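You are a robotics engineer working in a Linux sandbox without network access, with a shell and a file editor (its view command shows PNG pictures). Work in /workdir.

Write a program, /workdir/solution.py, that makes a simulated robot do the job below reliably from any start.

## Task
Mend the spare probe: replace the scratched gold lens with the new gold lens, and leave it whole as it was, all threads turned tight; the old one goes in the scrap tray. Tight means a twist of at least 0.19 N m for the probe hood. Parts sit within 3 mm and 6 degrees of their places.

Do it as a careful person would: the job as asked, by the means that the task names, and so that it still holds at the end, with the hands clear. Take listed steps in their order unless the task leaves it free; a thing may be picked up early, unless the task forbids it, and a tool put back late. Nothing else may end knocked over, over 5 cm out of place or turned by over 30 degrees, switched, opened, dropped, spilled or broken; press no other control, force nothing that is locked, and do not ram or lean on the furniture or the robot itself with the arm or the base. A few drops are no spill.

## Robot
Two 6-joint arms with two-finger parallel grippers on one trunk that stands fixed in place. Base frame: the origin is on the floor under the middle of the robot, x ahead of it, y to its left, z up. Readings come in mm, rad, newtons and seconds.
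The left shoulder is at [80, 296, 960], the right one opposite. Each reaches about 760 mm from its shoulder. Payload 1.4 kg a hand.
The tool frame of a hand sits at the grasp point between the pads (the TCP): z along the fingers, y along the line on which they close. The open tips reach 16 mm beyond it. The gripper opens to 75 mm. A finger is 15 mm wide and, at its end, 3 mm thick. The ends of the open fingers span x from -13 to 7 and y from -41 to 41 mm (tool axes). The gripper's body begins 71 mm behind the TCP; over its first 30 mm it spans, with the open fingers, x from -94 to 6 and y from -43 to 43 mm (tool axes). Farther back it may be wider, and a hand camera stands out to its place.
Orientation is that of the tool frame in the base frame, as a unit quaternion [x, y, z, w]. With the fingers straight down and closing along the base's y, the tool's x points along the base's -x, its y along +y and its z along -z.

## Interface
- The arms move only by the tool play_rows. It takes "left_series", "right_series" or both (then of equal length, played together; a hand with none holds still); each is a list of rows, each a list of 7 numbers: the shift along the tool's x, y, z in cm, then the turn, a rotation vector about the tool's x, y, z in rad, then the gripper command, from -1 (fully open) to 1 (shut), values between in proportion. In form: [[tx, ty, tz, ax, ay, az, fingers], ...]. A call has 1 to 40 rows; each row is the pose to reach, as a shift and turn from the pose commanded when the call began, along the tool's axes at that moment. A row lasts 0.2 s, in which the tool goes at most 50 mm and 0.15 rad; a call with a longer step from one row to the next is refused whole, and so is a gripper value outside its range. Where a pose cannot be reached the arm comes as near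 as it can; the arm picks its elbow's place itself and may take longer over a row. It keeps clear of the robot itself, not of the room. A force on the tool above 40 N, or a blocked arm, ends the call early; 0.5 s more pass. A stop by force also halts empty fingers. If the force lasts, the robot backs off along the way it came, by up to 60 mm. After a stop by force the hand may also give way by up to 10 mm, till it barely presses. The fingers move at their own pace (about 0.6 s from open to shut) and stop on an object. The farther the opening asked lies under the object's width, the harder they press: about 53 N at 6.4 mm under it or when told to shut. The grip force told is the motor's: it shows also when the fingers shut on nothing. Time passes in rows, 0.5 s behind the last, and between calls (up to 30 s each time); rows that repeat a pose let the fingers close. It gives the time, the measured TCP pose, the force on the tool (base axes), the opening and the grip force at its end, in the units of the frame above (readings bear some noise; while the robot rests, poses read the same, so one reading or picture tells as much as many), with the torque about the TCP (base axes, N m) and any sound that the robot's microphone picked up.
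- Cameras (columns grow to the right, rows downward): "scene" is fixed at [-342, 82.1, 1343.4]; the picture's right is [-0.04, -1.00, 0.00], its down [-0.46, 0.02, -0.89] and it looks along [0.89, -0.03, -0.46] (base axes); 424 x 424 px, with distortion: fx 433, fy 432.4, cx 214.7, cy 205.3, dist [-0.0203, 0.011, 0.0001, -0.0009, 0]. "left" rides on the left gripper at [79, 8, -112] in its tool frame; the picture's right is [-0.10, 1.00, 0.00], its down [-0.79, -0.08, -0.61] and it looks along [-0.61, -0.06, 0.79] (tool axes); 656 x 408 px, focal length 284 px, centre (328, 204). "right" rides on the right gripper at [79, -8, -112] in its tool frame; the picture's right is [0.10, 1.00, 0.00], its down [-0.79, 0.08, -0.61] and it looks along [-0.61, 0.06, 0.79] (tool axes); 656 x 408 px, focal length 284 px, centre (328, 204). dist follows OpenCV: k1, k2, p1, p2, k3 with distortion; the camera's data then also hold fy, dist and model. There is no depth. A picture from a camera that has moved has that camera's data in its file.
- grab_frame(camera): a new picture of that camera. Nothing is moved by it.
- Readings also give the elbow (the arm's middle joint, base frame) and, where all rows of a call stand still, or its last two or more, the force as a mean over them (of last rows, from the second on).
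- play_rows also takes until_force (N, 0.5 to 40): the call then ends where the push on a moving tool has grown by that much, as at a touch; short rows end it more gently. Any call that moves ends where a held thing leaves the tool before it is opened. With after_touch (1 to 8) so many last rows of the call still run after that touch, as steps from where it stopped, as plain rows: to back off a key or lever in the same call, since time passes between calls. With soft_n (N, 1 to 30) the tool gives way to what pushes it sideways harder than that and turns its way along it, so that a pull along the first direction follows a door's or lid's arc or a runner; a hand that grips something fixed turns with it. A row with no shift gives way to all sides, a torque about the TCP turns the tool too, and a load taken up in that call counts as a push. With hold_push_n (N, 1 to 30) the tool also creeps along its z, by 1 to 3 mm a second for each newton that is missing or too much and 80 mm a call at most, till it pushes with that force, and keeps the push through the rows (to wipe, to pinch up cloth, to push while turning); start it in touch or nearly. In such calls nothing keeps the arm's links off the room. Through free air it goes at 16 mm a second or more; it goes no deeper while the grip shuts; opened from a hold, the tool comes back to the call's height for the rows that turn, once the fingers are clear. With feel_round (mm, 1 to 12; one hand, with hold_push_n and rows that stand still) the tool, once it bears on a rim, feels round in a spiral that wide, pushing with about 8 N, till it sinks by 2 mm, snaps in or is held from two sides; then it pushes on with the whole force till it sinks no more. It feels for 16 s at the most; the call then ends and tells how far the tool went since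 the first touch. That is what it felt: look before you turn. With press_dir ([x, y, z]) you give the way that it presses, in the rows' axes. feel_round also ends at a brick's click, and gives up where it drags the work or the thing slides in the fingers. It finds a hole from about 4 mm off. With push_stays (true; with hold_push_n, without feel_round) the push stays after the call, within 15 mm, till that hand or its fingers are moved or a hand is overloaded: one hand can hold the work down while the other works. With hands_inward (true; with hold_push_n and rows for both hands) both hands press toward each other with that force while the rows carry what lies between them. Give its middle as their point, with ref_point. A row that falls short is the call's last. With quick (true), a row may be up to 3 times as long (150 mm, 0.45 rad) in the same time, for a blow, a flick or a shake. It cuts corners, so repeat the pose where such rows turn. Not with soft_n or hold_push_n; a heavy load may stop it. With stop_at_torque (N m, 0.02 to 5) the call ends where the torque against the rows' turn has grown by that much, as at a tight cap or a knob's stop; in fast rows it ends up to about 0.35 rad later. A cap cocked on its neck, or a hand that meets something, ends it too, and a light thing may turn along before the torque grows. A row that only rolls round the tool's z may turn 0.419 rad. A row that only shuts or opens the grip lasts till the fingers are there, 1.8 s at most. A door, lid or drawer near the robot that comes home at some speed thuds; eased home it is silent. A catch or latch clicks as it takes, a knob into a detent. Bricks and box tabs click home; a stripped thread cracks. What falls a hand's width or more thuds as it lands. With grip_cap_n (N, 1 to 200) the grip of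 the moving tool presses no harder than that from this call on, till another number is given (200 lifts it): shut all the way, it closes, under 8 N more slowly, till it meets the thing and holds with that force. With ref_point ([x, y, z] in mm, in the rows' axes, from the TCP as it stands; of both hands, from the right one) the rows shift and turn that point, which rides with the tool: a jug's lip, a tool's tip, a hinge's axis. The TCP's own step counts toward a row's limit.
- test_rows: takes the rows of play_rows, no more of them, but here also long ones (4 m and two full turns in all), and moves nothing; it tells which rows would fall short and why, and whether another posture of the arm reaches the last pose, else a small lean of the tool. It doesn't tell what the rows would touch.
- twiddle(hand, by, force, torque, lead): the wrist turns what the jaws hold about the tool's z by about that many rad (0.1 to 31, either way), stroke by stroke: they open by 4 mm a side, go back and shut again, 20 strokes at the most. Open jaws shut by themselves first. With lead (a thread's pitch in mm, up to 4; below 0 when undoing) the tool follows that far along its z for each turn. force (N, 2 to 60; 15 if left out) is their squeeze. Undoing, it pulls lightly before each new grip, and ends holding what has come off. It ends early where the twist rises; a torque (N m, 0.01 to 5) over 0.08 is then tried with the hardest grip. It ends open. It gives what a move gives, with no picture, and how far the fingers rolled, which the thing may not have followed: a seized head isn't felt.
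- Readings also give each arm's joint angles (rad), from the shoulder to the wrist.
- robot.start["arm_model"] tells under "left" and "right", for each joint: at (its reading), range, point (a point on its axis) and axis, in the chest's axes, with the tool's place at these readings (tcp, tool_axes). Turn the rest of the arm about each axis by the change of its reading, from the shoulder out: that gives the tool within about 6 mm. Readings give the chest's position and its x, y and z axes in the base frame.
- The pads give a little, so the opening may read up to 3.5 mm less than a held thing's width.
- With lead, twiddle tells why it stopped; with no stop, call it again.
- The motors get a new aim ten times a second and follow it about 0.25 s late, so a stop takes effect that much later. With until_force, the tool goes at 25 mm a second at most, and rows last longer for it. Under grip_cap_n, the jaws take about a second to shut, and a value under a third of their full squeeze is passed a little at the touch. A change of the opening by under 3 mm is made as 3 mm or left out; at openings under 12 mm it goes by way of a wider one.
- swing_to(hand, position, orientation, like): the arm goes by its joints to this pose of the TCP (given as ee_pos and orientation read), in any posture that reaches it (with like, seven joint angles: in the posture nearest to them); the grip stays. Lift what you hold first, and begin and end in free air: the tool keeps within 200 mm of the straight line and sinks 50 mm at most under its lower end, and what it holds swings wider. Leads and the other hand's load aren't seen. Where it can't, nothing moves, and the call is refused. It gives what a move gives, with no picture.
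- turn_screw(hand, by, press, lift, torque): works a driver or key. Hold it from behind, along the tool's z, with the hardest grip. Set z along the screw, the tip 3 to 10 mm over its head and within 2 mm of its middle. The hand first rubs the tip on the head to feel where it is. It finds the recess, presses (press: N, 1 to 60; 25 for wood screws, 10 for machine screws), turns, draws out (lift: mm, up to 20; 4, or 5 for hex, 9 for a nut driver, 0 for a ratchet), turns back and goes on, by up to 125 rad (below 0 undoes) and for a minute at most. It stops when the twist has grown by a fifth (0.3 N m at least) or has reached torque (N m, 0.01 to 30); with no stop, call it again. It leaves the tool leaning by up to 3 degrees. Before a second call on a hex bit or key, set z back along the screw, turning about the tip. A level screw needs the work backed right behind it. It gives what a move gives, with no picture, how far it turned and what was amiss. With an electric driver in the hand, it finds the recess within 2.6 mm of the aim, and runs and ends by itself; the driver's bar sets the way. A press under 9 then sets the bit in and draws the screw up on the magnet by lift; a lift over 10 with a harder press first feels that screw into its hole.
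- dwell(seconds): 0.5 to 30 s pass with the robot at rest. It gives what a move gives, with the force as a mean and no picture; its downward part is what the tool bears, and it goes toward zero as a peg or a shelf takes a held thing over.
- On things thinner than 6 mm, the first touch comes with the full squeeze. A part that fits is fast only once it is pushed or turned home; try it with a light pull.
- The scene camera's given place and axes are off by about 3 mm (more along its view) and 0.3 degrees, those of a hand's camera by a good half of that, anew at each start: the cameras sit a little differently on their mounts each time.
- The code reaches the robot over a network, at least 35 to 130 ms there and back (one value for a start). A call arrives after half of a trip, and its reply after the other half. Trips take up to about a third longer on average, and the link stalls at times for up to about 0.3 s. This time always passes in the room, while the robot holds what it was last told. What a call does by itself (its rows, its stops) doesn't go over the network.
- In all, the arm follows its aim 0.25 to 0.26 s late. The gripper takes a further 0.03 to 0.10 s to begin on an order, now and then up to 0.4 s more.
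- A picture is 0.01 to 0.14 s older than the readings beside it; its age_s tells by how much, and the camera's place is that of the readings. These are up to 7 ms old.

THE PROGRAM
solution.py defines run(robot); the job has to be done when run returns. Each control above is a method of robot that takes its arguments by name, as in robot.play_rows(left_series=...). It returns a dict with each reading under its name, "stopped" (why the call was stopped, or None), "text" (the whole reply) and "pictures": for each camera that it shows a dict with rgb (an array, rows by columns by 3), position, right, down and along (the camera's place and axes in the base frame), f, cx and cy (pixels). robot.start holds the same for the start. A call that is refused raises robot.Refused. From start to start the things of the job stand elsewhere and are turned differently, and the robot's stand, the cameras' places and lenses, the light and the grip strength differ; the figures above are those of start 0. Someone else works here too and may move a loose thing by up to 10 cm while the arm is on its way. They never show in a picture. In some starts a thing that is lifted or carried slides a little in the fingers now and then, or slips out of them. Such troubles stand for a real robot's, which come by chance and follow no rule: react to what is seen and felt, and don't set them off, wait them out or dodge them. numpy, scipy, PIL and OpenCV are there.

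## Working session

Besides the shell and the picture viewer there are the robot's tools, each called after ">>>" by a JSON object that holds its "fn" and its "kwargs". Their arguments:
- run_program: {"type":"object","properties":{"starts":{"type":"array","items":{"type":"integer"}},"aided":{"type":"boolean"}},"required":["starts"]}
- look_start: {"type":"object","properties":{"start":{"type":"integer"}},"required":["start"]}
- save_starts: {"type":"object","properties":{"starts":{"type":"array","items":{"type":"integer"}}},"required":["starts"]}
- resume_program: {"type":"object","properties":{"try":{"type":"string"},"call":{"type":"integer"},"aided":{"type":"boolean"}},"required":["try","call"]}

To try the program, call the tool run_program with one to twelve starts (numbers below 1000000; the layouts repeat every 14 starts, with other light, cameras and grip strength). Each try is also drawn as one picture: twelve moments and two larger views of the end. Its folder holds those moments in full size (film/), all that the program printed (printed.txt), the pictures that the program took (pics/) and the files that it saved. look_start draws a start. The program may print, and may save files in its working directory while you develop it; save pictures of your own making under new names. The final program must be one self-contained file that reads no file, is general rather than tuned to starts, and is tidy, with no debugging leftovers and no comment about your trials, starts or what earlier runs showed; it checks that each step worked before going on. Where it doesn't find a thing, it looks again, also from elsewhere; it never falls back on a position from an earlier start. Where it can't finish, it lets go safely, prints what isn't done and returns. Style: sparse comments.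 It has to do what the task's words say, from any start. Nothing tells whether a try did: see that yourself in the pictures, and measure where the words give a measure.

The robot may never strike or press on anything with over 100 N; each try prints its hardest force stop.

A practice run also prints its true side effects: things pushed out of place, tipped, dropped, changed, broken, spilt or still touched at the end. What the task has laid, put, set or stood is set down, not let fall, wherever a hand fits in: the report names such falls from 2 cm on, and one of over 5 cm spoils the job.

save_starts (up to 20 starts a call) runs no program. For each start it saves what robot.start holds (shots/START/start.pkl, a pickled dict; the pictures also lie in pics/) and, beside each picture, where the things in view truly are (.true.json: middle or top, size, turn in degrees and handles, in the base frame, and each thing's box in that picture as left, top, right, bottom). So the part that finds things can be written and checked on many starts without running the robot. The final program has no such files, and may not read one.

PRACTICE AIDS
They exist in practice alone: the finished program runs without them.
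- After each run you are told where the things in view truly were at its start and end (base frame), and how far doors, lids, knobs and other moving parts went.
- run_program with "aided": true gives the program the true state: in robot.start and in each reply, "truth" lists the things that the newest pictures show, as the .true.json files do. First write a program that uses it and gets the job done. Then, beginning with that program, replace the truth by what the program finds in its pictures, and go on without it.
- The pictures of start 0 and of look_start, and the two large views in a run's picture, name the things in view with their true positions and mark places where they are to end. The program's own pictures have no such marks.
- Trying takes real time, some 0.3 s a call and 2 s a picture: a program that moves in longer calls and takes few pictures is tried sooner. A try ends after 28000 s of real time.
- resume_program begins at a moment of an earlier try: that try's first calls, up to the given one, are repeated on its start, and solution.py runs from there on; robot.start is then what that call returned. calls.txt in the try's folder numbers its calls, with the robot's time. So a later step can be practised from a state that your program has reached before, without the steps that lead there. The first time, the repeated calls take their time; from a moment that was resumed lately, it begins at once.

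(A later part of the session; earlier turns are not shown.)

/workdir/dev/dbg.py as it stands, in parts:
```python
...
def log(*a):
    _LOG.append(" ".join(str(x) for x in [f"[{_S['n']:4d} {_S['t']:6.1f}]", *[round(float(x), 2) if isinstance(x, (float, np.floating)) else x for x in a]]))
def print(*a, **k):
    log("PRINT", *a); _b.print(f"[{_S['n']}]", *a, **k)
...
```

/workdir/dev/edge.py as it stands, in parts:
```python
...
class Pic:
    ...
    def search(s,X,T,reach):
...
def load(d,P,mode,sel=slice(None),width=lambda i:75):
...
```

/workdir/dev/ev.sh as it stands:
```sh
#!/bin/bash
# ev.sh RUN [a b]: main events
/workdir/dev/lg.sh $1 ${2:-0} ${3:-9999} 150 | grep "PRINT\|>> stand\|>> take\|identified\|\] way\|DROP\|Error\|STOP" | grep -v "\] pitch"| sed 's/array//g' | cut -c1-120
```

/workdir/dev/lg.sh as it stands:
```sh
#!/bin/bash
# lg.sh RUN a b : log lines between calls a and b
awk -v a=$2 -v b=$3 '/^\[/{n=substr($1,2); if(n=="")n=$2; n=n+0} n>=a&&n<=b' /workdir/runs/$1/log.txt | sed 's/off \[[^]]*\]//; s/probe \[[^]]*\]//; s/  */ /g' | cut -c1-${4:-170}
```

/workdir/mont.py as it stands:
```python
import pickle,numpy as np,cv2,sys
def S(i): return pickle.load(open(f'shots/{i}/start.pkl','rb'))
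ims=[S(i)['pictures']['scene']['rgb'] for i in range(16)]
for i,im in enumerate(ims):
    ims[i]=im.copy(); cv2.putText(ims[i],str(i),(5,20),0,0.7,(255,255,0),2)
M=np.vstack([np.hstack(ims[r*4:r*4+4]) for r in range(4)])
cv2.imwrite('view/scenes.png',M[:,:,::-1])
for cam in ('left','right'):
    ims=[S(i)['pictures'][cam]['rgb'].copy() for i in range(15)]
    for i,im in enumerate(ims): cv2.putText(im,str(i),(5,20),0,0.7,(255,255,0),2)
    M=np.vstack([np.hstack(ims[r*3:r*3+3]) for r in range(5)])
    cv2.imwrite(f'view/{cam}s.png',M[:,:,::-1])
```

```bash
cd /workdir; dev/lg.sh 038_start239 120 240 200
```

```text
[ 123 285.5] look 13 ['0.88', '0.88', '0.80'] held [ -0.5 0.5 205.5] lean [-0.6 0.4] hold [-11.7 -0. -19.8] 15.7 
 T probe hood: [513.0, 159.0, 912.0] z[879.0, 944.0] tilt 1 yaw 132.0 
 T red stop ring: [512.0, 159.0, 849.0] z[839.0, 860.0] tilt 0 yaw -44.0 
 T blue lens: [512.0, 159.0, 834.0] z[824.0, 845.0] tilt 0 yaw -44.0 
 T scratched gold lens: [512.0, 159.0, 819.0] z[809.0, 830.0] tilt 0 yaw -45.0
[ 126 295.4] DROP hood [382.4 106.1 740. ]
[ 128 298.5] PRINT Mishap: DEV drop.
[ 128 298.5] >> let_go
[ 131 302.9] >> locate hood [380.5 102.6 847.8]
[ 132 302.9] look 14 ['0.90'] 
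 T probe hood: [368.0, 95.0, 762.0] z[732.0, 792.0] tilt 90 yaw -35.0
[ 132 302.9] check_probe hood 0 0.0 [0. 0. 0.] [0. 0.] None
[ 132 302.9] check_probe hood 6.0 0.0 [0. 0. 0.] [0. 0.] None
[ 132 302.9] cands hood [380.1 102.1 740. ] [196.8 179.1 740. ] [218.5 308.6 740. ] [283.3 359.8 740. ]
[ 135 308.4] look 15 ['0.77'] 
[ 135 308.4] cands hood [373.1 104.6 740. ]
[ 137 312.1] look 16 ['0.72'] 
[ 137 312.1] cands hood [372.8 98. 740. ] [399.8 -31. 740. ]
[ 139 318.2] look 17 ['0.00'] 
[ 139 318.2] cands hood [379.3 104.3 740. ] [296.8 81.4 740. ] [213. 159.9 740. ]
[ 139 318.2] evidence 46.52 [359.7 73.1 762.5] [-0.6 -0.8 0. ]
[ 139 318.2] identified hood [380.1 102.1 740. ] (array([359.7, 73.1, 762.5]), array([-0.6, -0.8, 0. ]))
[ 139 318.2] >> stand_up hood
[ 139 318.2] spot hood (np.float64(6.694199073937239), array([420., 112., 740.]))
[ 139 318.2] way True 12.0 6.69 [420. 112. 740.] -48.0
[ 143 336.9] look 18 [] 
[ 143 336.9] refit hood 0.76 col [359.7 73.1 762.5] (array([358.2, 72.6, 762.3]), array([-0.6, -0.8, 0. ]))
[ 146 341.1] look 19 [] 
[ 146 341.1] refit hood 0.59 col [358.2 72.6 762.3] (array([358.1, 70.4, 762.9]), array([-0.6, -0.8, 0. ]))
[ 152 349.3] look 20 [] 
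[ 152 349.3] refit hood 0.54 col [358.1 70.4 762.9] None
[ 152 349.3] PRINT Mishap: the hood is not where it was.
[ 152 349.3] >> let_go
[ 155 354.1] >> locate hood [359.7 73.1 762.5]
[ 156 354.1] look 21 ['0.62'] 
[ 156 354.1] check_probe hood 0 0.56 [-0.2 0.2 -1.7] [1.1 0.4] None
[ 156 354.1] check_probe hood 6.0 0.0 [ 6.7 2.9 -1.1] [-2. -0.] None
[ 156 354.1] cands hood [368.4 91.2 740. ] [280.1 292.5 740. ]
[ 159 360.7] look 22 ['0.76'] 
[ 159 360.7] cands hood [372.1 104.8 740. ]
[ 161 364.6] look 23 ['0.82'] 
[ 161 364.6] cands hood [372.4 97.6 740. ]
[ 163 370.6] look 24 ['0.00'] 
[ 163 370.6] cands hood [379. 104.8 740. ] [294.1 78.3 740. ] [214.8 160. 740. ]
[ 163 370.6] evidence 48.57 [359.9 73. 762.3] [-0.6 -0.8 0. ]
[ 163 370.6] identified hood [368.4 91.2 740. ] (array([359.9, 73. , 762.3]), array([-0.6, -0.8, 0. ]))
[ 163 370.6] >> stand_up hood
[ 163 370.6] spot hood (np.float64(6.694199073937239), array([420., 112., 740.]))
[ 163 370.6] way True 12.0 6.69 [420. 112. 740.] -48.0
[ 167 388.9] look 25 [] 
[ 167 388.9] refit hood 0.76 col [359.9 73. 762.3] (array([357.9, 73.6, 761.4]), array([-0.6, -0.8, 0. ]))
[ 170 393.4] look 26 [] 
[ 170 393.4] refit hood 0.62 col [357.9 73.6 761.4] (array([357.9, 70.9, 762.2]), array([-0.6, -0.8, 0. ]))
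[ 175 400.0] look 27 [] 
[ 175 400.0] refit hood 0.54 col [357.9 70.9 762.2] None
[ 175 400.0] PRINT Mishap: the hood is not where it was.
[ 175 400.0] >> let_go
[ 178 404.8] >> locate hood [359.9 73. 762.3]
[ 179 404.8] look 28 ['0.63'] 
[ 179 404.8] check_probe hood 0 0.0 [0. 0. 0.] [0. 0.] None
[ 179 404.8] check_probe hood 6.0 0.0 [0. 0. 0.] [0. 0.] None
[ 179 404.8] cands hood [369.1 90. 740. ] [278.7 295.8 740. ]
[ 182 411.4] look 29 ['0.74'] 
[ 182 411.4] cands hood [372.5 104.8 740. ]
[ 184 415.3] look 30 ['0.72'] 
[ 184 415.3] cands hood [373. 97.4 740. ]
[ 186 421.6] look 31 ['0.00'] 
[ 186 421.6] cands hood [379.9 104.1 740. ] [296.3 77. 740. ] [215.5 158.6 740. ]
[ 186 421.6] evidence 46.82 [360.1 73.1 762.1] [-0.6 -0.8 0. ]
[ 186 421.6] identified hood [369.1 90. 740. ] (array([360.1, 73.1, 762.1]), array([-0.6, -0.8, 0. ]))
[ 186 421.6] >> stand_up hood
[ 186 421.6] spot hood (np.float64(6.694199073937239), array([420., 112., 740.]))
[ 186 421.6] way True 12.0 6.69 [420. 112. 740.] -48.0
[ 190 440.5] look 32 [] 
[ 190 440.5] refit hood 0.76 col [360.1 73.1 762.1] (array([358.3, 73.1, 761.3]), array([-0.6, -0.8, 0. ]))
[ 194 446.3] look 33 [] 
[ 194 446.3] refit hood 0.58 col [358.3 73.1 761.3] (array([357.5, 70.7, 762.8]), array([-0.6, -0.8, 0. ]))
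[ 199 453.0] look 34 [] 
[ 199 453.0] refit hood 0.52 col [357.5 70.7 762.8] None
[ 199 453.0] PRINT Mishap: the hood is not where it was.
[ 199 453.0] >> let_go
[ 202 457.9] >> locate hood [360.1 73.1 762.1]
[ 203 457.9] look 35 ['0.63'] 
[ 203 457.9] check_probe hood 0 0.0 [0. 0. 0.] [0. 0.] None
[ 203 457.9] check_probe hood 6.0 0.53 [-3.4 3.3 -5.5] [1.1 0.3] None
[ 203 457.9] cands hood [369.3 89.3 740. ] [279.9 295.3 740. ]
[ 206 464.4] look 36 ['0.75'] 
[ 206 464.4] cands hood [372.4 104.7 740. ]
[ 208 468.2] look 37 ['0.77'] 
[ 208 468.2] cands hood [373.5 97.4 740. ] [472.8 315.2 740. ]
[ 210 474.2] look 38 ['0.00'] 
[ 210 474.2] cands hood [380.2 104.5 740. ] [297.6 77.1 740. ] [217.1 157.9 740. ]
[ 210 474.2] evidence 52.75 [360.4 72.9 762.3] [-0.6 -0.8 0. ]
[ 210 474.2] identified hood [369.3 89.3 740. ] (array([360.4, 72.9, 762.3]), array([-0.6, -0.8, 0. ]))
[ 210 474.2] >> stand_up hood
[ 210 474.2] spot hood (np.float64(6.694199073937239), array([420., 112., 740.]))
[ 210 474.2] way True 12.0 6.69 [420. 112. 740.] -48.0
[ 214 493.5] look 39 [] 
[ 214 493.5] refit hood 0.76 col [360.4 72.9 762.3] (array([358.5, 73.1, 761.7]), array([-0.6, -0.8, 0. ]))
[ 219 501.2] look 40 [] 
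[ 219 501.2] refit hood 0.55 col [358.5 73.1 761.7] (array([358.5, 70.5, 762.5]), array([-0.6, -0.8, 0. ]))
[ 226 511.3] look 41 [] 
[ 226 511.3] refit hood 0.54 col [358.5 70.5 762.5] None
[ 226 511.3] PRINT Mishap: the hood is not where it was.
[ 226 511.3] >> let_go
[ 229 515.9] >> locate hood [360.4 72.9 762.3]
[ 230 515.9] look 42 ['0.58'] 
[ 230 515.9] check_probe hood 0 0.0 [0. 0. 0.] [0. 0.] None
[ 230 515.9] check_probe hood 6.0 0.0 [0. 0. 0.] [0. 0.] None
[ 230 515.9] cands hood [368.4 88.4 740. ] [279. 284.3 740. ]
[ 233 522.5] look 43 ['0.75'] 
[ 233 522.5] cands hood [372.2 104.9 740. ]
[ 235 526.3] look 44 ['0.82'] 
[ 235 526.3] cands hood [372.6 97.5 740. ]
[ 237 532.5] look 45 ['0.00'] 
[ 237 532.5] cands hood [380. 104.4 740. ] [299.5 75.2 740. ] [216.8 155.4 740. ]
[ 237 532.5] evidence 51.45 [360.2 72.8 762.6] [-0.6 -0.8 0. ]
[ 237 532.5] identified hood [368.4 88.4 740. ] (array([360.2, 72.8, 762.6]), array([-0.6, -0.8, 0. ]))
[ 237 532.5] >> stand_up hood
[ 237 532.5] spot hood (np.float64(6.694199073937239), array([420., 112., 740.]))
[ 237 532.5] way True 12.0 6.69 [420. 112. 740.] -48.0
[ 240 549.7] look 46 [] 
[ 240 549.7] refit hood 0.74 col [360.2 72.8 762.6] (array([358.5, 73.2, 761.3]), array([-0.6, -0.8, 0. ]))
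```

```bash
cd /workdir; python3 dev/mont.py runs/038_start244/v0218.jpg runs/038_start244/v0222.jpg runs/038_start239/v0146.jpg runs/038_start239/v0152.jpg -c 2 -s 0.6 -g 1
```

```text
(no output)
```

View /workdir/view/m.png

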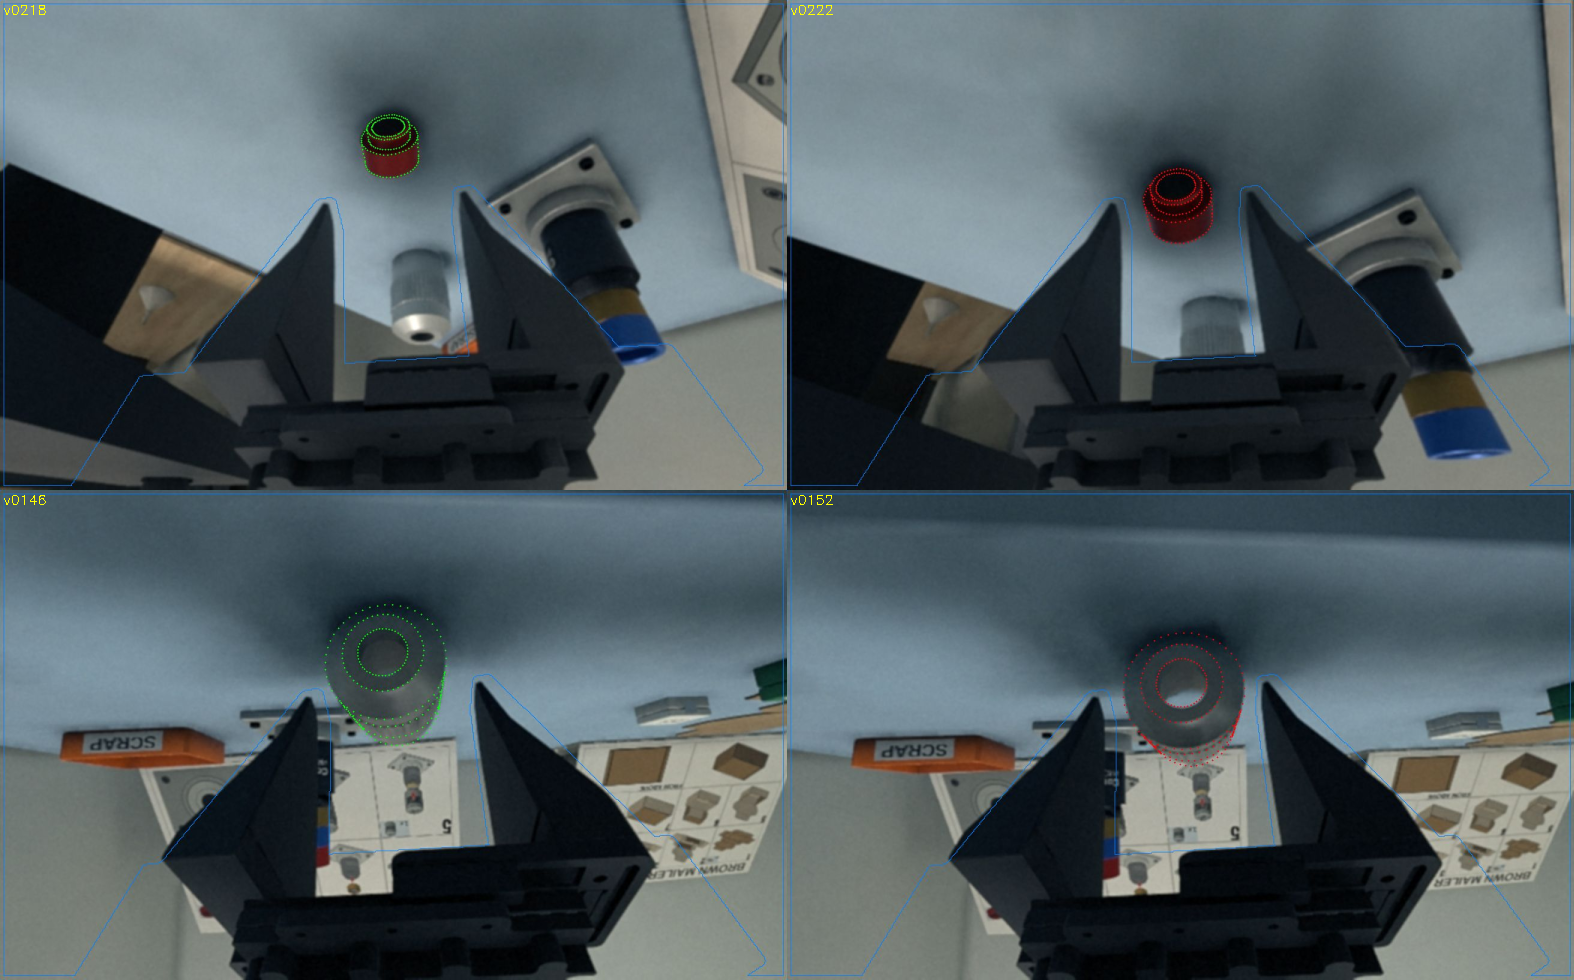

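```bash
cd /workdir; python3 - <<'E'
import glob,re,collections
import numpy as np
D=collections.defaultdict(list)
for f in sorted(glob.glob('runs/03[1-8]_*/log.txt')):
    for l in open(f):
        m=re.search(r'\] refit (.*?) (\d\.\d+) col (.*)',l)
        if m:
            ok='None' not in l
            up = ok and 'array([0., 0., 1.])' in l
            D[(m.group(1),'up' if up else 'topp' if ok else 'none')].append(float(m.group(2)))
for k,v in sorted(D.items()):
    v=np.sort(v); print(k,len(v),v[:8],np.median(v), v[-8:] if k[1]=='none' else '')
E
dev/ev.sh 038_start241
```

```text
('blue ring', 'none') 3 [0.01 0.52 0.55] 0.52 [0.01 0.52 0.55]
('blue ring', 'topp') 31 [0.55 0.57 0.57 0.57 0.6  0.61 0.63 0.65] 0.72 
('blue ring', 'up') 93 [0.7  0.71 0.72 0.73 0.74 0.75 0.75 0.75] 0.84 
('hood', 'none') 5 [0.17 0.52 0.54 0.54 0.54] 0.54 [0.17 0.52 0.54 0.54 0.54]
('hood', 'topp') 35 [0.55 0.56 0.57 0.58 0.59 0.62 0.64 0.66] 0.74 
('hood', 'up') 94 [0.7  0.77 0.77 0.78 0.78 0.79 0.8  0.81] 0.89 
('new lens', 'none') 14 [0.16 0.47 0.49 0.49 0.51 0.52 0.52 0.52] 0.52 [0.52 0.52 0.53 0.54 0.54 0.55 0.55 0.55]
('new lens', 'up') 241 [0.55 0.55 0.56 0.56 0.58 0.58 0.59 0.59] 0.85 
('red ring', 'none') 9 [0.   0.48 0.48 0.49 0.52 0.53 0.54 0.54] 0.52 [0.48 0.48 0.49 0.52 0.53 0.54 0.54 0.54]
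('red ring', 'topp') 19 [0.56 0.56 0.57 0.57 0.58 0.58 0.61 0.62] 0.75 
('red ring', 'up') 99 [0.66 0.69 0.71 0.75 0.76 0.76 0.77 0.77] 0.88 
('scratched lens', 'up') 33 [0.56 0.56 0.64 0.65 0.65 0.65 0.66 0.66] 0.73 
[ 88 237.2] >> take hood [372. 88. 740.]
[ 128 303.2] DROP hood [366.2 79.7 740. ]
[ 130 306.6] PRINT Mishap: DEV drop.
[ 141 326.7] identified hood [362.2 69.7 740. ] None
[ 145 347.5] STOP play_rows None | t: 347.5 left_ee_pos: [180.4, 126.4, 843.4] left_orientation: [0.431, 0.901, -0.025, 
[ 147 348.6] STOP play_rows None | t: 348.6 left_ee_pos: [180.3, 126.5, 843.4] left_orientation: [0.431, 0.901, -0.025, 
[ 148 348.6] identified hood [190.7 122.7 740. ] None
[ 158 371.8] identified hood [356.3 68.9 740. ] (([347.6, 36.5, 762. ]), ([-0.3, -0.9, 0. ]))
[ 158 371.8] >> stand_up hood
[ 158 371.8] way True 6.6 9.02 [372. 88. 740.] 52.0
[ 191 430.4] >> take red ring [324. 208. 740.]
[ 214 467.3] DROP red ring [301.1 144.8 740. ]
[ 216 470.5] PRINT Mishap: DEV drop.
[ 227 492.9] identified red ring [290.8 131.7 740. ] (([292.1, 132. , 759. ]), ([0., 0., 1.]))
[ 227 492.9] >> take blue ring [336. 220. 740.]
[ 252 541.2] DROP blue ring [286. 205.9 740. ]
[ 254 544.4] PRINT Mishap: DEV drop.
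[ 265 566.0] identified blue ring [305. 198.2 740. ] (([311.4, 189.2, 749.1]), ([ 0.4, -0.9, 0. ]))
[ 265 566.0] >> stand_up blue ring
[ 265 566.0] way relay 9.85 6.69 [372. 4. 740.] 104.0
[ 275 588.9] PRINT Mishap: the blue ring is not where it was.
[ 286 608.3] identified blue ring [305.9 198.3 740. ] (([311. , 190.5, 750.1]), ([ 0.4, -0.9, 0. ]))
[ 286 608.3] >> stand_up blue ring
[ 286 608.3] way relay 9.77 6.69 [360. 16. 740.] 104.0
[ 298 634.9] PRINT Mishap: the blue ring is not where it was.
[ 309 654.4] identified blue ring [304.9 198.9 740. ] (([310.8, 190.6, 749.8]), ([ 0.4, -0.9, 0. ]))
[ 309 654.4] >> stand_up blue ring
[ 309 654.4] way relay 9.83 6.69 [360. 16. 740.] 104.0
[ 358 742.1] >> stand_up blue ring
[ 358 742.1] way True 11.87 6.69 [336. 220. 740.] 52.0
[ 361 749.2] STOP play_rows None | t: 749.2 left_ee_pos: [353.6, 19.9, 828.7] left_orientation: [0.84, 0.489, 0.187, -0.
[ 362 750.3] STOP play_rows None | t: 750.3 left_ee_pos: [353.9, 20.2, 829.1] left_orientation: [0.839, 0.489, 0.189, -0
[ 364 751.3] STOP play_rows None | t: 751.3 left_ee_pos: [354.0, 20.1, 829.1] left_orientation: [0.839, 0.489, 0.189, -0
[ 365 752.2] STOP play_rows None | t: 752.2 left_ee_pos: [354.0, 20.0, 829.1] left_orientation: [0.839, 0.489, 0.189, -0
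[ 366 753.0] STOP play_rows None | t: 753.0 left_ee_pos: [354.0, 20.0, 829.1] left_orientation: [0.839, 0.489, 0.189, -0
[ 367 753.9] STOP play_rows None | t: 753.9 left_ee_pos: [354.0, 19.9, 829.1] left_orientation: [0.839, 0.489, 0.189, -0
[ 368 754.7] STOP play_rows None | t: 754.7 left_ee_pos: [354.0, 19.9, 829.1] left_orientation: [0.839, 0.489, 0.189, -0
[ 369 755.6] STOP play_rows None | t: 755.6 left_ee_pos: [354.0, 19.8, 829.1] left_orientation: [0.839, 0.489, 0.189, -0
[ 370 756.4] STOP play_rows None | t: 756.4 left_ee_pos: [354.0, 19.8, 829.1] left_orientation: [0.839, 0.489, 0.189, -0
[ 371 757.3] STOP play_rows None | t: 757.3 left_ee_pos: [354.0, 19.7, 829.1] left_orientation: [0.839, 0.489, 0.189, -0
[ 372 758.3] STOP play_rows None | t: 758.3 left_ee_pos: [354.4, 20.5, 829.0] left_orientation: [0.838, 0.489, 0.193, -0
[ 374 759.3] STOP play_rows None | t: 759.3 left_ee_pos: [354.2, 21.2, 826.8] left_orientation: [0.838, 0.488, 0.194, -0
[ 375 760.2] STOP play_rows None | t: 760.2 left_ee_pos: [354.2, 21.1, 826.8] left_orientation: [0.838, 0.488, 0.194, -0
[ 376 761.0] STOP play_rows None | t: 761.0 left_ee_pos: [354.1, 21.1, 826.7] left_orientation: [0.838, 0.488, 0.194, -0
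[ 377 761.9] STOP play_rows None | t: 761.9 left_ee_pos: [354.1, 21.1, 826.7] left_orientation: [0.838, 0.488, 0.194, -0
[ 378 762.7] STOP play_rows None | t: 762.7 left_ee_pos: [354.1, 21.1, 826.7] left_orientation: [0.838, 0.488, 0.194, -0
[ 379 762.7] PRINT Mishap: the hand does not get down to the blue ring.
[ 395 791.5] identified blue ring [361.1 16.8 740. ] (([357.5, 9.3, 748.4]), ([-0.5, -0.8, 0. ]))
[ 395 791.5] >> stand_up blue ring
[ 395 791.5] way True 12.0 6.69 [336. 220. 740.] 52.0
[ 397 801.1] STOP play_rows None | t: 801.1 left_ee_pos: [350.6, 22.7, 820.3] left_orientation: [0.827, 0.509, 0.189, -0
[ 398 802.2] STOP play_rows None | t: 802.2 left_ee_pos: [351.0, 22.9, 820.8] left_orientation: [0.826, 0.51, 0.191, -0.
[ 400 803.2] STOP play_rows None | t: 803.2 left_ee_pos: [351.1, 22.8, 820.8] left_orientation: [0.826, 0.51, 0.191, -0.
[ 401 804.1] STOP play_rows None | t: 804.1 left_ee_pos: [351.1, 22.7, 820.8] left_orientation: [0.826, 0.51, 0.191, -0.
[ 402 804.9] STOP play_rows None | t: 804.9 left_ee_pos: [351.1, 22.7, 820.8] left_orientation: [0.827, 0.509, 0.191, -0
[ 403 805.8] STOP play_rows None | t: 805.8 left_ee_pos: [351.1, 22.6, 820.8] left_orientation: [0.827, 0.509, 0.191, -0
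[ 404 806.6] STOP play_rows None | t: 806.6 left_ee_pos: [351.1, 22.5, 820.8] left_orientation: [0.827, 0.509, 0.191, -0
[ 405 807.5] STOP play_rows None | t: 807.5 left_ee_pos: [351.1, 22.5, 820.8] left_orientation: [0.827, 0.509, 0.191, -0
[ 406 808.3] STOP play_rows None | t: 808.3 left_ee_pos: [351.1, 22.4, 820.8] left_orientation: [0.827, 0.509, 0.191, -0
[ 407 809.2] STOP play_rows None | t: 809.2 left_ee_pos: [351.1, 22.4, 820.8] left_orientation: [0.827, 0.509, 0.191, -0
[ 408 810.2] STOP play_rows None | t: 810.2 left_ee_pos: [351.1, 22.3, 820.8] left_orientation: [0.827, 0.509, 0.191, -0
[ 410 811.2] STOP play_rows None | t: 811.2 left_ee_pos: [351.1, 22.2, 820.8] left_orientation: [0.827, 0.509, 0.191, -0
[ 411 812.1] STOP play_rows None | t: 812.1 left_ee_pos: [351.1, 22.2, 820.8] left_orientation: [0.827, 0.509, 0.191, -0
[ 412 813.0] STOP play_rows None | t: 813.0 left_ee_pos: [351.1, 22.2, 820.9] left_orientation: [0.827, 0.509, 0.191, -0
[ 413 813.8] STOP play_rows None | t: 813.8 left_ee_pos: [351.1, 22.2, 820.9] left_orientation: [0.827, 0.509, 0.191, -0
[ 414 813.8] PRINT Mishap: the hand does not get down to the blue ring.
[ 430 842.8] identified blue ring [361.3 17. 740. ] (([357.6, 9.4, 747.9]), ([-0.5, -0.8, 0. ]))
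[ 430 842.8] >> stand_up blue ring
[ 430 842.8] way True 12.0 6.69 [336. 220. 740.] 52.0
[ 432 853.0] STOP play_rows None | t: 853.0 left_ee_pos: [347.8, 24.6, 818.3] left_orientation: [0.826, 0.478, 0.242, -0
[ 433 853.8] STOP play_rows None | t: 853.8 left_ee_pos: [348.4, 25.4, 819.4] left_orientation: [0.825, 0.478, 0.245, -0
[ 435 854.9] STOP play_rows None | t: 854.9 left_ee_pos: [348.2, 25.4, 819.4] left_orientation: [0.824, 0.479, 0.245, -0
[ 436 855.7] STOP play_rows None | t: 855.7 left_ee_pos: [348.2, 25.3, 819.4] left_orientation: [0.824, 0.479, 0.246, -0
[ 437 856.6] STOP play_rows None | t: 856.6 left_ee_pos: [348.2, 25.3, 819.4] left_orientation: [0.824, 0.479, 0.246, -0
[ 438 857.4] STOP play_rows None | t: 857.4 left_ee_pos: [348.3, 25.2, 819.4] left_orientation: [0.824, 0.479, 0.246, -0
[ 439 858.3] STOP play_rows None | t: 858.3 left_ee_pos: [348.3, 25.2, 819.4] left_orientation: [0.824, 0.479, 0.246, -0
[ 440 859.1] STOP play_rows None | t: 859.1 left_ee_pos: [348.3, 25.2, 819.4] left_orientation: [0.824, 0.479, 0.247, -0
[ 441 860.0] STOP play_rows None | t: 860.0 left_ee_pos: [348.3, 25.2, 819.4] left_orientation: [0.824, 0.479, 0.247, -0
[ 442 860.8] STOP play_rows None | t: 860.8 left_ee_pos: [348.3, 25.1, 819.5] left_orientation: [0.824, 0.479, 0.247, -0
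[ 446 866.5] STOP play_rows None | t: 866.5 left_ee_pos: [348.7, 20.2, 775.9] left_orientation: [0.825, 0.458, 0.281, -0
[ 447 867.3] STOP play_rows None | t: 867.3 left_ee_pos: [348.7, 20.1, 775.9] left_orientation: [0.825, 0.458, 0.281, -0
[ 448 868.2] STOP play_rows None | t: 868.2 left_ee_pos: [348.7, 20.0, 775.9] left_orientation: [0.825, 0.458, 0.281, -0
[ 449 869.0] STOP play_rows None | t: 869.0 left_ee_pos: [348.7, 19.9, 775.9] left_orientation: [0.825, 0.458, 0.281, -0
[ 450 869.0] PRINT Mishap: the hand does not get down to the blue ring.
[ 453 872.8] STOP play_rows None | t: 872.8 left_ee_pos: [347.7, 22.2, 776.3] left_orientation: [0.825, 0.457, 0.28, -0.
[ 456 875.1] STOP play_rows None | t: 875.1 left_ee_pos: [347.6, 22.1, 776.6] left_orientation: [0.825, 0.457, 0.28, -0.
[ 457 876.0] STOP play_rows None | t: 876.0 left_ee_pos: [347.6, 22.1, 776.7] left_orientation: [0.825, 0.457, 0.281, -0
[ 458 876.9] STOP play_rows None | t: 876.9 left_ee_pos: [347.6, 22.1, 776.8] left_orientation: [0.825, 0.457, 0.281, -0
[ 459 877.7] STOP play_rows None | t: 877.7 left_ee_pos: [347.5, 22.2, 776.9] left_orientation: [0.825, 0.457, 0.281, -0
[ 467 896.3] identified blue ring [360.8 16. 740. ] None
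[ 488 938.0] PRINT Mishap: the blue ring was not found.
[ 513 985.1] PRINT Mishap: the blue ring was not found.
[ 538 1032.8] PRINT Mishap: the blue ring was not found.
[ 538 1032.8] PRINT Stopped: the same step keeps failing. Not done: the scratched lens is not in the tray; the blue ring
```

```bash
cd /workdir; grep -n "STOP" runs/038_start241/log.txt | sed -n '1p;3p;22p' | cut -c1-700; grep -n "361\|362\|397" runs/038_start241/calls.txt | head -5 | cut -c1-600; ls runs/038_start241 | head -20; grep -h "refit new lens 0\.[45]" runs/03[1-8]_*/log.txt | cut -c1-120 | head -40
```

```text
59:[ 145  347.5] STOP play_rows None | t: 347.5 left_ee_pos: [180.4, 126.4, 843.4] left_orientation: [0.431, 0.901, -0.025, 0.031] left_ft_force: [1.7, -0.8, 0.6] left_ft_torque: [0.02, 0.1, -0.04] left_gripper_width: 19.8 left_grasp_force: 0.1 left_joint angles: [0.944, 0.019, 0.0, 2.368, 0.677, 1.557, 0.051] left_elbow: [74.9, 280.1, 1223.9] left hand out of reach, approached as far as the arm can: row 1 (row 1: the arm would meet the robot's body; shor
223:[ 361  749.2] STOP play_rows None | t: 749.2 left_ee_pos: [353.6, 19.9, 828.7] left_orientation: [0.84, 0.489, 0.187, -0.142] left_ft_force: [-2.8, 3.7, 0.3] left_ft_torque: [-0.1, -0.01, 0.0] left_gripper_width: 56.1 left_grasp_force: 0.1 left_joint angles: [1.004, 0.969, 0.0, 1.173, 1.286, 1.955, -1.026] left_elbow: [187.9, 99.9, 1110.0] left hand out of reach, approached as far as the arm can: row 10 (row 10: the arm would meet the other arm; short 
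268:[ 401  804.1] STOP play_rows None | t: 804.1 left_ee_pos: [351.1, 22.7, 820.8] left_orientation: [0.826, 0.51, 0.191, -0.143] left_ft_force: [-2.0, 3.5, 1.1] left_ft_torque: [-0.07, 0.03, 0.0] left_gripper_width: 56.1 left_grasp_force: 0.0 left_joint angles: [1.004, 0.984, 0.0, 1.18, 1.274, 1.957, -0.976] left_elbow: [189.0, 98.0, 1106.1] left hand out of reach, approached as far as the arm can: row 1 (row 1: the arm would meet the other arm; short by 
153:153 361.3 s play_rows
154:154 361.5 s grab_frame
170:170 397.5 s play_rows
361:361 749.2 s play_rows
362:362 750.3 s play_rows
calls.txt
film
film.png
log.txt
map.png
pics
plays.pkl
printed.txt
solution.py
v0003.jpg
v0005.jpg
v0007.jpg
v0009.jpg
v0012.jpg
v0014.jpg
v0017.jpg
v0024.jpg
v0026.jpg
v0092.jpg
v0096.jpg
[  17   30.1] refit new lens 0.47 col 0.59 [567.9  13.2 761. ] None
[  18   34.2] refit new lens 0.59 col 0.69 [550.9 -92.6 761. ] (array([548.5, -85.3, 760.4]), array([0., 0., 1.]))
[  17   30.9] refit new lens 0.49 col 0.62 [532.3  35.2 761. ] None
[  18   29.7] refit new lens 0.51 col 0.53 [524.3 -24.5 761. ] None
[  18   29.7] refit new lens 0.59 col 0.49 [525.9 -32.7 761. ] (array([524.5, -31.1, 759.4]), array([0., 0., 1.]))
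[  20   34.2] refit new lens 0.56 col 0.29 [551.8 -83.6 761. ] (array([536.4, -84. , 759.4]), array([0., 0., 1.]))
[  19   34.1] refit new lens 0.54 col 0.47 [424.8 -28.9 761. ] None
[  17   29.6] refit new lens 0.55 col 0.58 [567.9  12.3 761. ] None
[ 296  540.9] refit new lens 0.52 col 0.27 [428.9 185.3 759.1] None
[ 322  590.0] refit new lens 0.55 col 0.26 [430.5 188.1 758.9] (array([430.6, 187.8, 759.1]), array([0., 0., 1.]))
[  19   31.1] refit new lens 0.55 col 0.46 [526.4 -34.2 761. ] None
[  17   28.3] refit new lens 0.58 col 0.49 [526.9 -32.9 761. ] (array([524.9, -29.3, 760.7]), array([0., 0., 1.]))
[  16   26.6] refit new lens 0.53 col 0.57 [523.5 -24.8 761. ] None
[  16   26.6] refit new lens 0.56 col 0.5 [526.4 -33.8 761. ] (array([524.4, -30.8, 759.8]), array([0., 0., 1.]))
[  16   26.6] refit new lens 0.49 col 0.53 [523.5 -24.5 761. ] None
[  16   28.6] refit new lens 0.55 col 0.43 [506.  -51.9 761. ] (array([505.6, -49.9, 760.3]), array([0., 0., 1.]))
[ 176  387.6] refit new lens 0.54 col 0.31 [509.4 -54.2 759.2] None
[ 176  387.6] refit new lens 0.52 col 0.34 [512.8 -68.  761. ] None
[ 584 1139.7] refit new lens 0.55 col 0.59 [530.1 -32.5 757.3] None
[ 584 1139.7] refit new lens 0.52 col 0.59 [531.3 -34.6 761. ] None
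[  17   32.6] refit new lens 0.59 col 0.59 [550.3 -92.  761. ] (array([549.7, -86.4, 760.6]), array([0., 0., 1.]))
[  16   28.2] refit new lens 0.58 col 0.67 [562.6  95.8 761. ] (array([561.6,  99.9, 760.6]), array([0., 0., 1.]))
```

```bash
cd /workdir; dev/lg.sh 038_start239 525 575 220; grep -h "right_ee_pos" -r runs/038_start241/calls.txt | head -2; python3 - <<'E'
import pickle,glob,numpy as np
for f in sorted(glob.glob('shots/*/start.pkl'))[:40]:
    s=pickle.load(open(f,'rb')); print(f, np.round(s['right_ee_pos']), np.round(s['right_elbow']), np.round(s['left_ee_pos']))
E
```

```text
[ 533 1044.5] look 96 ['0.68', '0.69', '0.71'] held [ 2.3 -1.6 116.7] lean [-0.2 -0.1] hold [-5.2 0.1 9.3] 41.0 
 T scratched gold lens: [514.0, 158.0, 846.0] z[835.0, 857.0] tilt 1 yaw -44.0
[ 533 1044.5] >> set_down [652.3 101.9 743. ] False
[ 537 1051.6] look 97 ['0.64', '0.65'] held [129.7 -63.1 75.3] lean [ 0.1 -0.4] hold [-5.1 0. 9.2] 41.1 
 T scratched gold lens: [640.0, 94.0, 804.0] z[793.0, 814.0] tilt 0 yaw -76.0
[ 537 1051.6] tray 0.94 (array([668.9, 94.7]), -44)
[ 537 1051.6] refit new lens 0.91 col 0.85 [530.1 -32.5 757.3] (array([530.8, -35.9, 760.4]), array([0., 0., 1.]))
[ 553 1078.2] lowered [ 2. -0.2 11.4]
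[ 553 1078.2] PRINT Mishap: the scratched lens does not come to rest at the table's height.
[ 553 1078.2] >> let_go
[ 553 1078.2] spot scratched lens (np.float64(9.015486979089697), array([456., 16., 740.]))
[ 553 1078.2] >> set_down [456. 16. 740.] True
[ 556 1087.7] look 98 ['0.69', '0.71'] held [ -63. -152.7 61.5] lean [-0.4 0.6] hold [-5.1 0.1 9.3] 41.5 
 T scratched gold lens: [449.0, 10.0, 789.0] z[778.0, 800.0] tilt 2 yaw -19.0
[ 556 1087.7] tray 0.0 False
[ 556 1087.7] refit new lens 0.87 col 0.83 [530.1 -32.5 757.3] (array([534.2, -36.1, 760.8]), array([0., 0., 1.]))
[ 569 1109.4] lowered [ 2.2 -1.4 0.9]
[ 569 1109.4] >> release
[ 573 1113.5] look 99 [] 
 T scratched gold lens: [447.0, 10.0, 750.0] z[740.0, 761.0] tilt 0 yaw -18.0
[ 573 1113.5] refit scratched lens 0.84 col 0.53 [458.6 14. 761. ] (array([459.9, 13.9, 761.8]), array([0., 0., 1.]))
[ 573 1113.5] >> locate scratched lens [459.9 13.9 761.8]
[ 574 1113.5] look 100 ['0.39'] 
[ 574 1113.5] check_probe scratched lens 0 0.53 [ 0.7 -0.7 1.5] [-0.2 3.8] 0.0
[ 574 1113.5] check_probe scratched lens 6.0 0.53 [-1.1 -1. -5. ] [-3. 3.7] 0.0
[ 574 1113.5] cands scratched lens [463.8 14.1 740. ]
shots/0/start.pkl [ 300. -245.  883.] [ 113. -290. 1222.] [ 313.  238. 1023.]
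shots/1/start.pkl [ 390. -228.  883.] [ 193. -273. 1197.] [ 302.  259. 1022.]
shots/10/start.pkl [ 390. -227.  884.] [ 193. -273. 1197.] [ 305.  250. 1023.]
shots/11/start.pkl [ 300. -243.  882.] [ 113. -290. 1222.] [ 308.  246. 1023.]
shots/12/start.pkl [ 299. -244.  882.] [ 113. -290. 1222.] [ 296.  262. 1022.]
shots/13/start.pkl [ 259.  -92. 1022.] [ 112. -255. 1219.] [ 294.  157. 1023.]
shots/14/start.pkl [ 299. -242.  883.] [ 113. -290. 1222.] [ 322.  236. 1022.]
shots/15/start.pkl [ 389. -224.  884.] [ 193. -273. 1197.] [ 317.  236. 1022.]
shots/16/start.pkl [ 301. -246.  882.] [ 113. -290. 1222.] [ 305.  258. 1022.]
shots/17/start.pkl [ 300. -244.  883.] [ 113. -290. 1222.] [ 222.  503. 1019.]
shots/18/start.pkl [ 300. -245.  882.] [ 113. -290. 1222.] [ 330.  274. 1023.]
shots/19/start.pkl [ 389. -223.  884.] [ 193. -272. 1197.] [ 313.  246. 1022.]
shots/2/start.pkl [ 302. -247.  884.] [ 112. -290. 1222.] [ 296.  269. 1023.]
shots/3/start.pkl [ 299. -242.  883.] [ 112. -290. 1222.] [ 226.  501. 1018.]
shots/4/start.pkl [ 300. -245.  882.] [ 113. -290. 1222.] [ 281.  277. 1022.]
shots/5/start.pkl [ 260.  -80. 1023.] [ 119. -247. 1217.] [ 332.  278. 1022.]
shots/6/start.pkl [ 390. -221.  885.] [ 192. -272. 1198.] [ 274.  189. 1023.]
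shots/7/start.pkl [ 292. -250.  882.] [ 116. -289. 1221.] [ 308.  255. 1022.]
shots/8/start.pkl [ 301. -248.  882.] [ 113. -290. 1222.] [ 291.  173. 1024.]
shots/9/start.pkl [ 302. -248.  882.] [ 113. -290. 1222.] [ 278.  192. 1021.]
```

```bash
cd /workdir; python3 - <<'E'
import pickle,numpy as np
np.set_printoptions(precision=1,suppress=True,linewidth=200)
P=pickle.load(open('runs/038_start239/plays.pkl','rb'))
for p in P:
    if 536<=p['n']<=555: print(p['n'],p['who'][:2],p['tool'],'F',np.array(p['F']),'aim-q',(p['aims'][-1]-p['q'])*1000,'dq',(p['q']-p['q0'])*1000)
E
dev/lg.sh 038_start239 575 700 150 | grep "PRINT\|>>\|lowered\|T scr\|end"; cat runs/038_start239/printed.txt | tail -5
```

```text
536 ['follow', 'move'] [645.2 109.6 818.3] F [-0.7  0.1  1. ] aim-q [ -6.2  23.5  13.5 -25.1 -15.1  -5.8] dq [  0.5  14.6  40.8 -40.4  -2.2  -1.9]
538 ['creep', 'settle'] [647.7 107.6 807.5] F [-7.4  2.3 -0.2] aim-q [ -4.1  31.5 -26.  -11.9 -19.  -18.6] dq [  2.1  43.7 -43.4   7.9  -3.4   0.2]
539 ['creep', 'settle'] [647.3 106.8 799.1] F [-4.7  0.8  1.4] aim-q [ -1.9  18.9   7.2 -40.1 -17.   -3.7] dq [ -0.   23.1 -14.7   0.4  -5.9  -0.2]
540 ['creep', 'settle'] [655.4 105.3 808.1] F [ 0.8 -0.3 -0.5] aim-q [ -1.6 -38.2  12.  -39.1   0.9 -14.9] dq [ -0.4  -1.2 -19.5 -13.8   0.2  -7. ]
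541 ['follow', 'move'] [655.7 104.4 790.4] F [-0.5  0.6  1.5] aim-q [ -0.3  28.3  17.3 -31.8   6.8   5.7] dq [  1.2  13.6  47.8 -69.9   0.4   1.9]
542 ['creep', 'glide'] [656.6 106.  790.9] F [1.8 0.  0. ] aim-q [-2.3 -8.  -7.4 28.2  9.2 12.9] dq [ 0.3 -1.7 -0.2  0.7 12.7  3.1]
543 ['creep', 'glide'] [650.6 107.1 788. ] F [-0.3  0.1 -0.8] aim-q [ -0.9 -12.4  -2.3  17.3 -17.2  11.1] dq [-1.1  2.8 -5.2 31.4 -6.1  3.9]
544 ['creep', 'glide'] [653.5 105.3 789.1] F [-3.7  0.   0.1] aim-q [ -1.9  23.1  -8.  -29.2 -15.7 -16.7] dq [ -0.1   1.3   0.5 -17.1  -7.2  -1.9]
545 ['creep', 'glide'] [653.6 105.9 788.9] F [-6.1  1.1 -0.2] aim-q [ -1.7  19.9  -4.   14.1  -1.  -13.5] dq [-0.3  1.6 -3.5  3.7  2.1 -3.1]
546 ['creep', 'glide'] [652.2 105.9 788.3] F [-7.2  1.7  0.7] aim-q [ -2.   22.3  -6.   13.4 -17.8  -1.8] dq [-0.   0.6 -1.5  7.2 -2.   1. ]
547 ['creep', 'glide'] [652.2 106.1 788.2] F [-5.3  1.3  0.1] aim-q [ -1.8  27.7  -8.9  15.2 -19.3 -14. ] dq [-0.2 -0.5  1.3 -0.5  0.1 -1.1]
548 ['creep', 'glide'] [651.  105.6 784.3] F [-2.  -0.1 -0.2] aim-q [ -1.9  25.9  -8.1  -9.  -17.5  -2. ] dq [-0.1  6.9  0.6 -2.5 -4.9  0.9]
549 ['creep', 'glide'] [654.4 106.5 784.4] F [-5.3  1.1  1. ] aim-q [ -0.8  26.6  -3.5 -30.8  15.4 -13.5] dq [ -1.2   3.8  -4.  -11.2   5.   -2.9]
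550 ['creep', 'glide'] [653.2 105.1 784.2] F [-2.7  1.2  0.4] aim-q [ -3.1  30.9 -11.4  25.3 -18.4 -15.6] dq [ 1.1 -1.5  3.9 -0.4 -5.9 -0.1]
551 ['creep', 'glide'] [649.5 106.2 777.6] F [-4.3  0.4  0.6] aim-q [-2.9 24.2 -3.6 18.2 12.4 -2.5] dq [ 0.9 10.5 -3.9 14.3  4.7  0.1]
552 ['creep', 'glide'] [653.5 104.9 779.4] F [-3.7  1.   0.5] aim-q [ -1.9  30.   -9.  -20.   -1.1 -18.4] dq [ -0.1   0.    1.5 -21.6  -1.9  -0.1]
553 ['creep', 'glide'] [653.1 105.8 778.9] F [-0.4  0.7  0.2] aim-q [ -1.3  34.9 -10.9  25.8  12.1  -3.7] dq [-0.6 -1.4  3.4  0.2  2.2 -0. ]
554 ['follow', 'move'] [655.4 105.1 834.7] F [-0.2 -1.  -2.1] aim-q [ -1.6 -43.2 -19.8  18.4   3.1  -1.6] dq [  -0.4  -50.6 -118.   159.4   -2.     0. ]
555 ['follow', 'travel'] [449.6  11.5 805. ] F [ 2.7 -2.4 -0.7] aim-q [  5.9 -31.4  16.6 -32.2  18.3  17.2] dq [ 517.4 -516.4 1082.5 -452.9  942.  1257. ]
[ 584 1139.7] >> take scratched lens [661.1 109.8 743. ]
 T scratched gold lens: [450.0, 8.0, 776.0] z[766.0, 787.0] tilt 1 yaw -19.0
[ 613 1188.1] >> set_down [661.1 109.8 743. ] False
 T scratched gold lens: [650.0, 104.0, 799.0] z[788.0, 809.0] tilt 1 yaw -75.0
[ 633 1222.5] lowered [ 1.4 -2.1 7.3]
[ 633 1222.5] >> release
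 T scratched gold lens: [648.0, 84.0, 754.0] z[744.0, 765.0] tilt 0 yaw -76.0
[ 637 1226.5] >> let_go
[ 641 1237.5] end cpu 100.57
[199] Mishap: the hood is not where it was.
[226] Mishap: the hood is not where it was.
[303] Mishap: DEV drop.
[419] Mishap: DEV drop.
[553] Mishap: the scratched lens does not come to rest at the table's height.
```

```bash
cd /workdir; cat dev/lib.py | head -30; cat dev/sub.py; python3 - <<'E'
import sys,json,pickle,numpy as np
src=open('src/p1_arm.py').read()+open('src/p2_eye.py').read()+open('src/p3_job.py').read()
g={}; exec(src,g)
from scipy.spatial.transform import Rotation as R
for p,q in (([353.6,19.9,828.7],[0.84,0.489,0.187,-0.142]),([347.8,24.6,818.3],[0.826,0.478,0.242,-0.143]),([348.7,20.2,775.9],[0.825,0.458,0.281,-0.143])):
    T=g['pose'](p,R.from_quat(q).as_matrix())
    X=g['apply'](T,g['hand_points'](56))
    print(T[:3,2].round(2),T[:3,0].round(2), X[X[:,1].argmin()].round())
    for c in ([300,-245],[340,-245],[390,-224],[430,-224]):
        print(c, np.linalg.norm(X[:,:2]-c,axis=1).min().round())
E
ls runs/038_start241/pics | head -3; python3 -c "print(241%14)"
```

```text
import pickle,glob,json,sys,os
def log(*a): pass
exec(open('/workdir/src/p1_arm.py').read()); exec(open('/workdir/src/p2_eye.py').read()); exec(open('/workdir/src/p3_job.py').read())
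np.set_printoptions(precision=2,suppress=True,linewidth=200)
def load_views(run):
    V=pickle.load(open(f'{run}/views.pkl','rb'))
    pics=sorted(glob.glob(f'{run}/pics/*_left.png'))[1:]
    out=[]
    for (n,cam,fits,op),f in zip(V,pics):
        v=View.__new__(View); rgb=cv2.imread(f)[...,::-1]
        v.rgb=cv2.GaussianBlur(rgb.astype(np.float32),(0,0),0.6); j=json.load(open(f[:-4]+'.json')) if os.path.exists(f[:-4]+'.json') else {}
        v.f=j.get('f',284.); v.centre=np.array([j.get('cx',328.),j.get('cy',204.)]); v.camera=cam; v.open=op
        v.frame=cv2.erode(np.ones(rgb.shape[:2],np.uint8),np.ones((7,7)),borderValue=0); v.fits=fits; v.n=n; v.file=f
        out.append(v)
    return out
def sub(f,a,b):
    s=open(f).read(); assert s.count(a)==1,(f,a,s.count(a)); open(f,'w').write(s.replace(a,b))
J='/workdir/src/p3_job.py'; Y='/workdir/src/p2_eye.py'; A='/workdir/src/p1_arm.py'
[ 0.18  0.42 -0.89] [0.45 0.77 0.45] [ 265. -166. 1038.]
[300, -245] 87.0
[340, -245] 93.0
[390, -224] 97.0
[430, -224] 123.0
[ 0.27  0.47 -0.84] [0.42 0.73 0.54] [ 236. -172. 1006.]
[300, -245] 84.0
[340, -245] 96.0
[390, -224] 108.0
[430, -224] 135.0
[ 0.34  0.5  -0.8 ] [0.42 0.68 0.6 ] [ 218. -179.  947.]
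[300, -245] 77.0
[340, -245] 98.0
[390, -224] 109.0
[430, -224] 139.0
000_left.json
000_left.png
000_right.json
3
```

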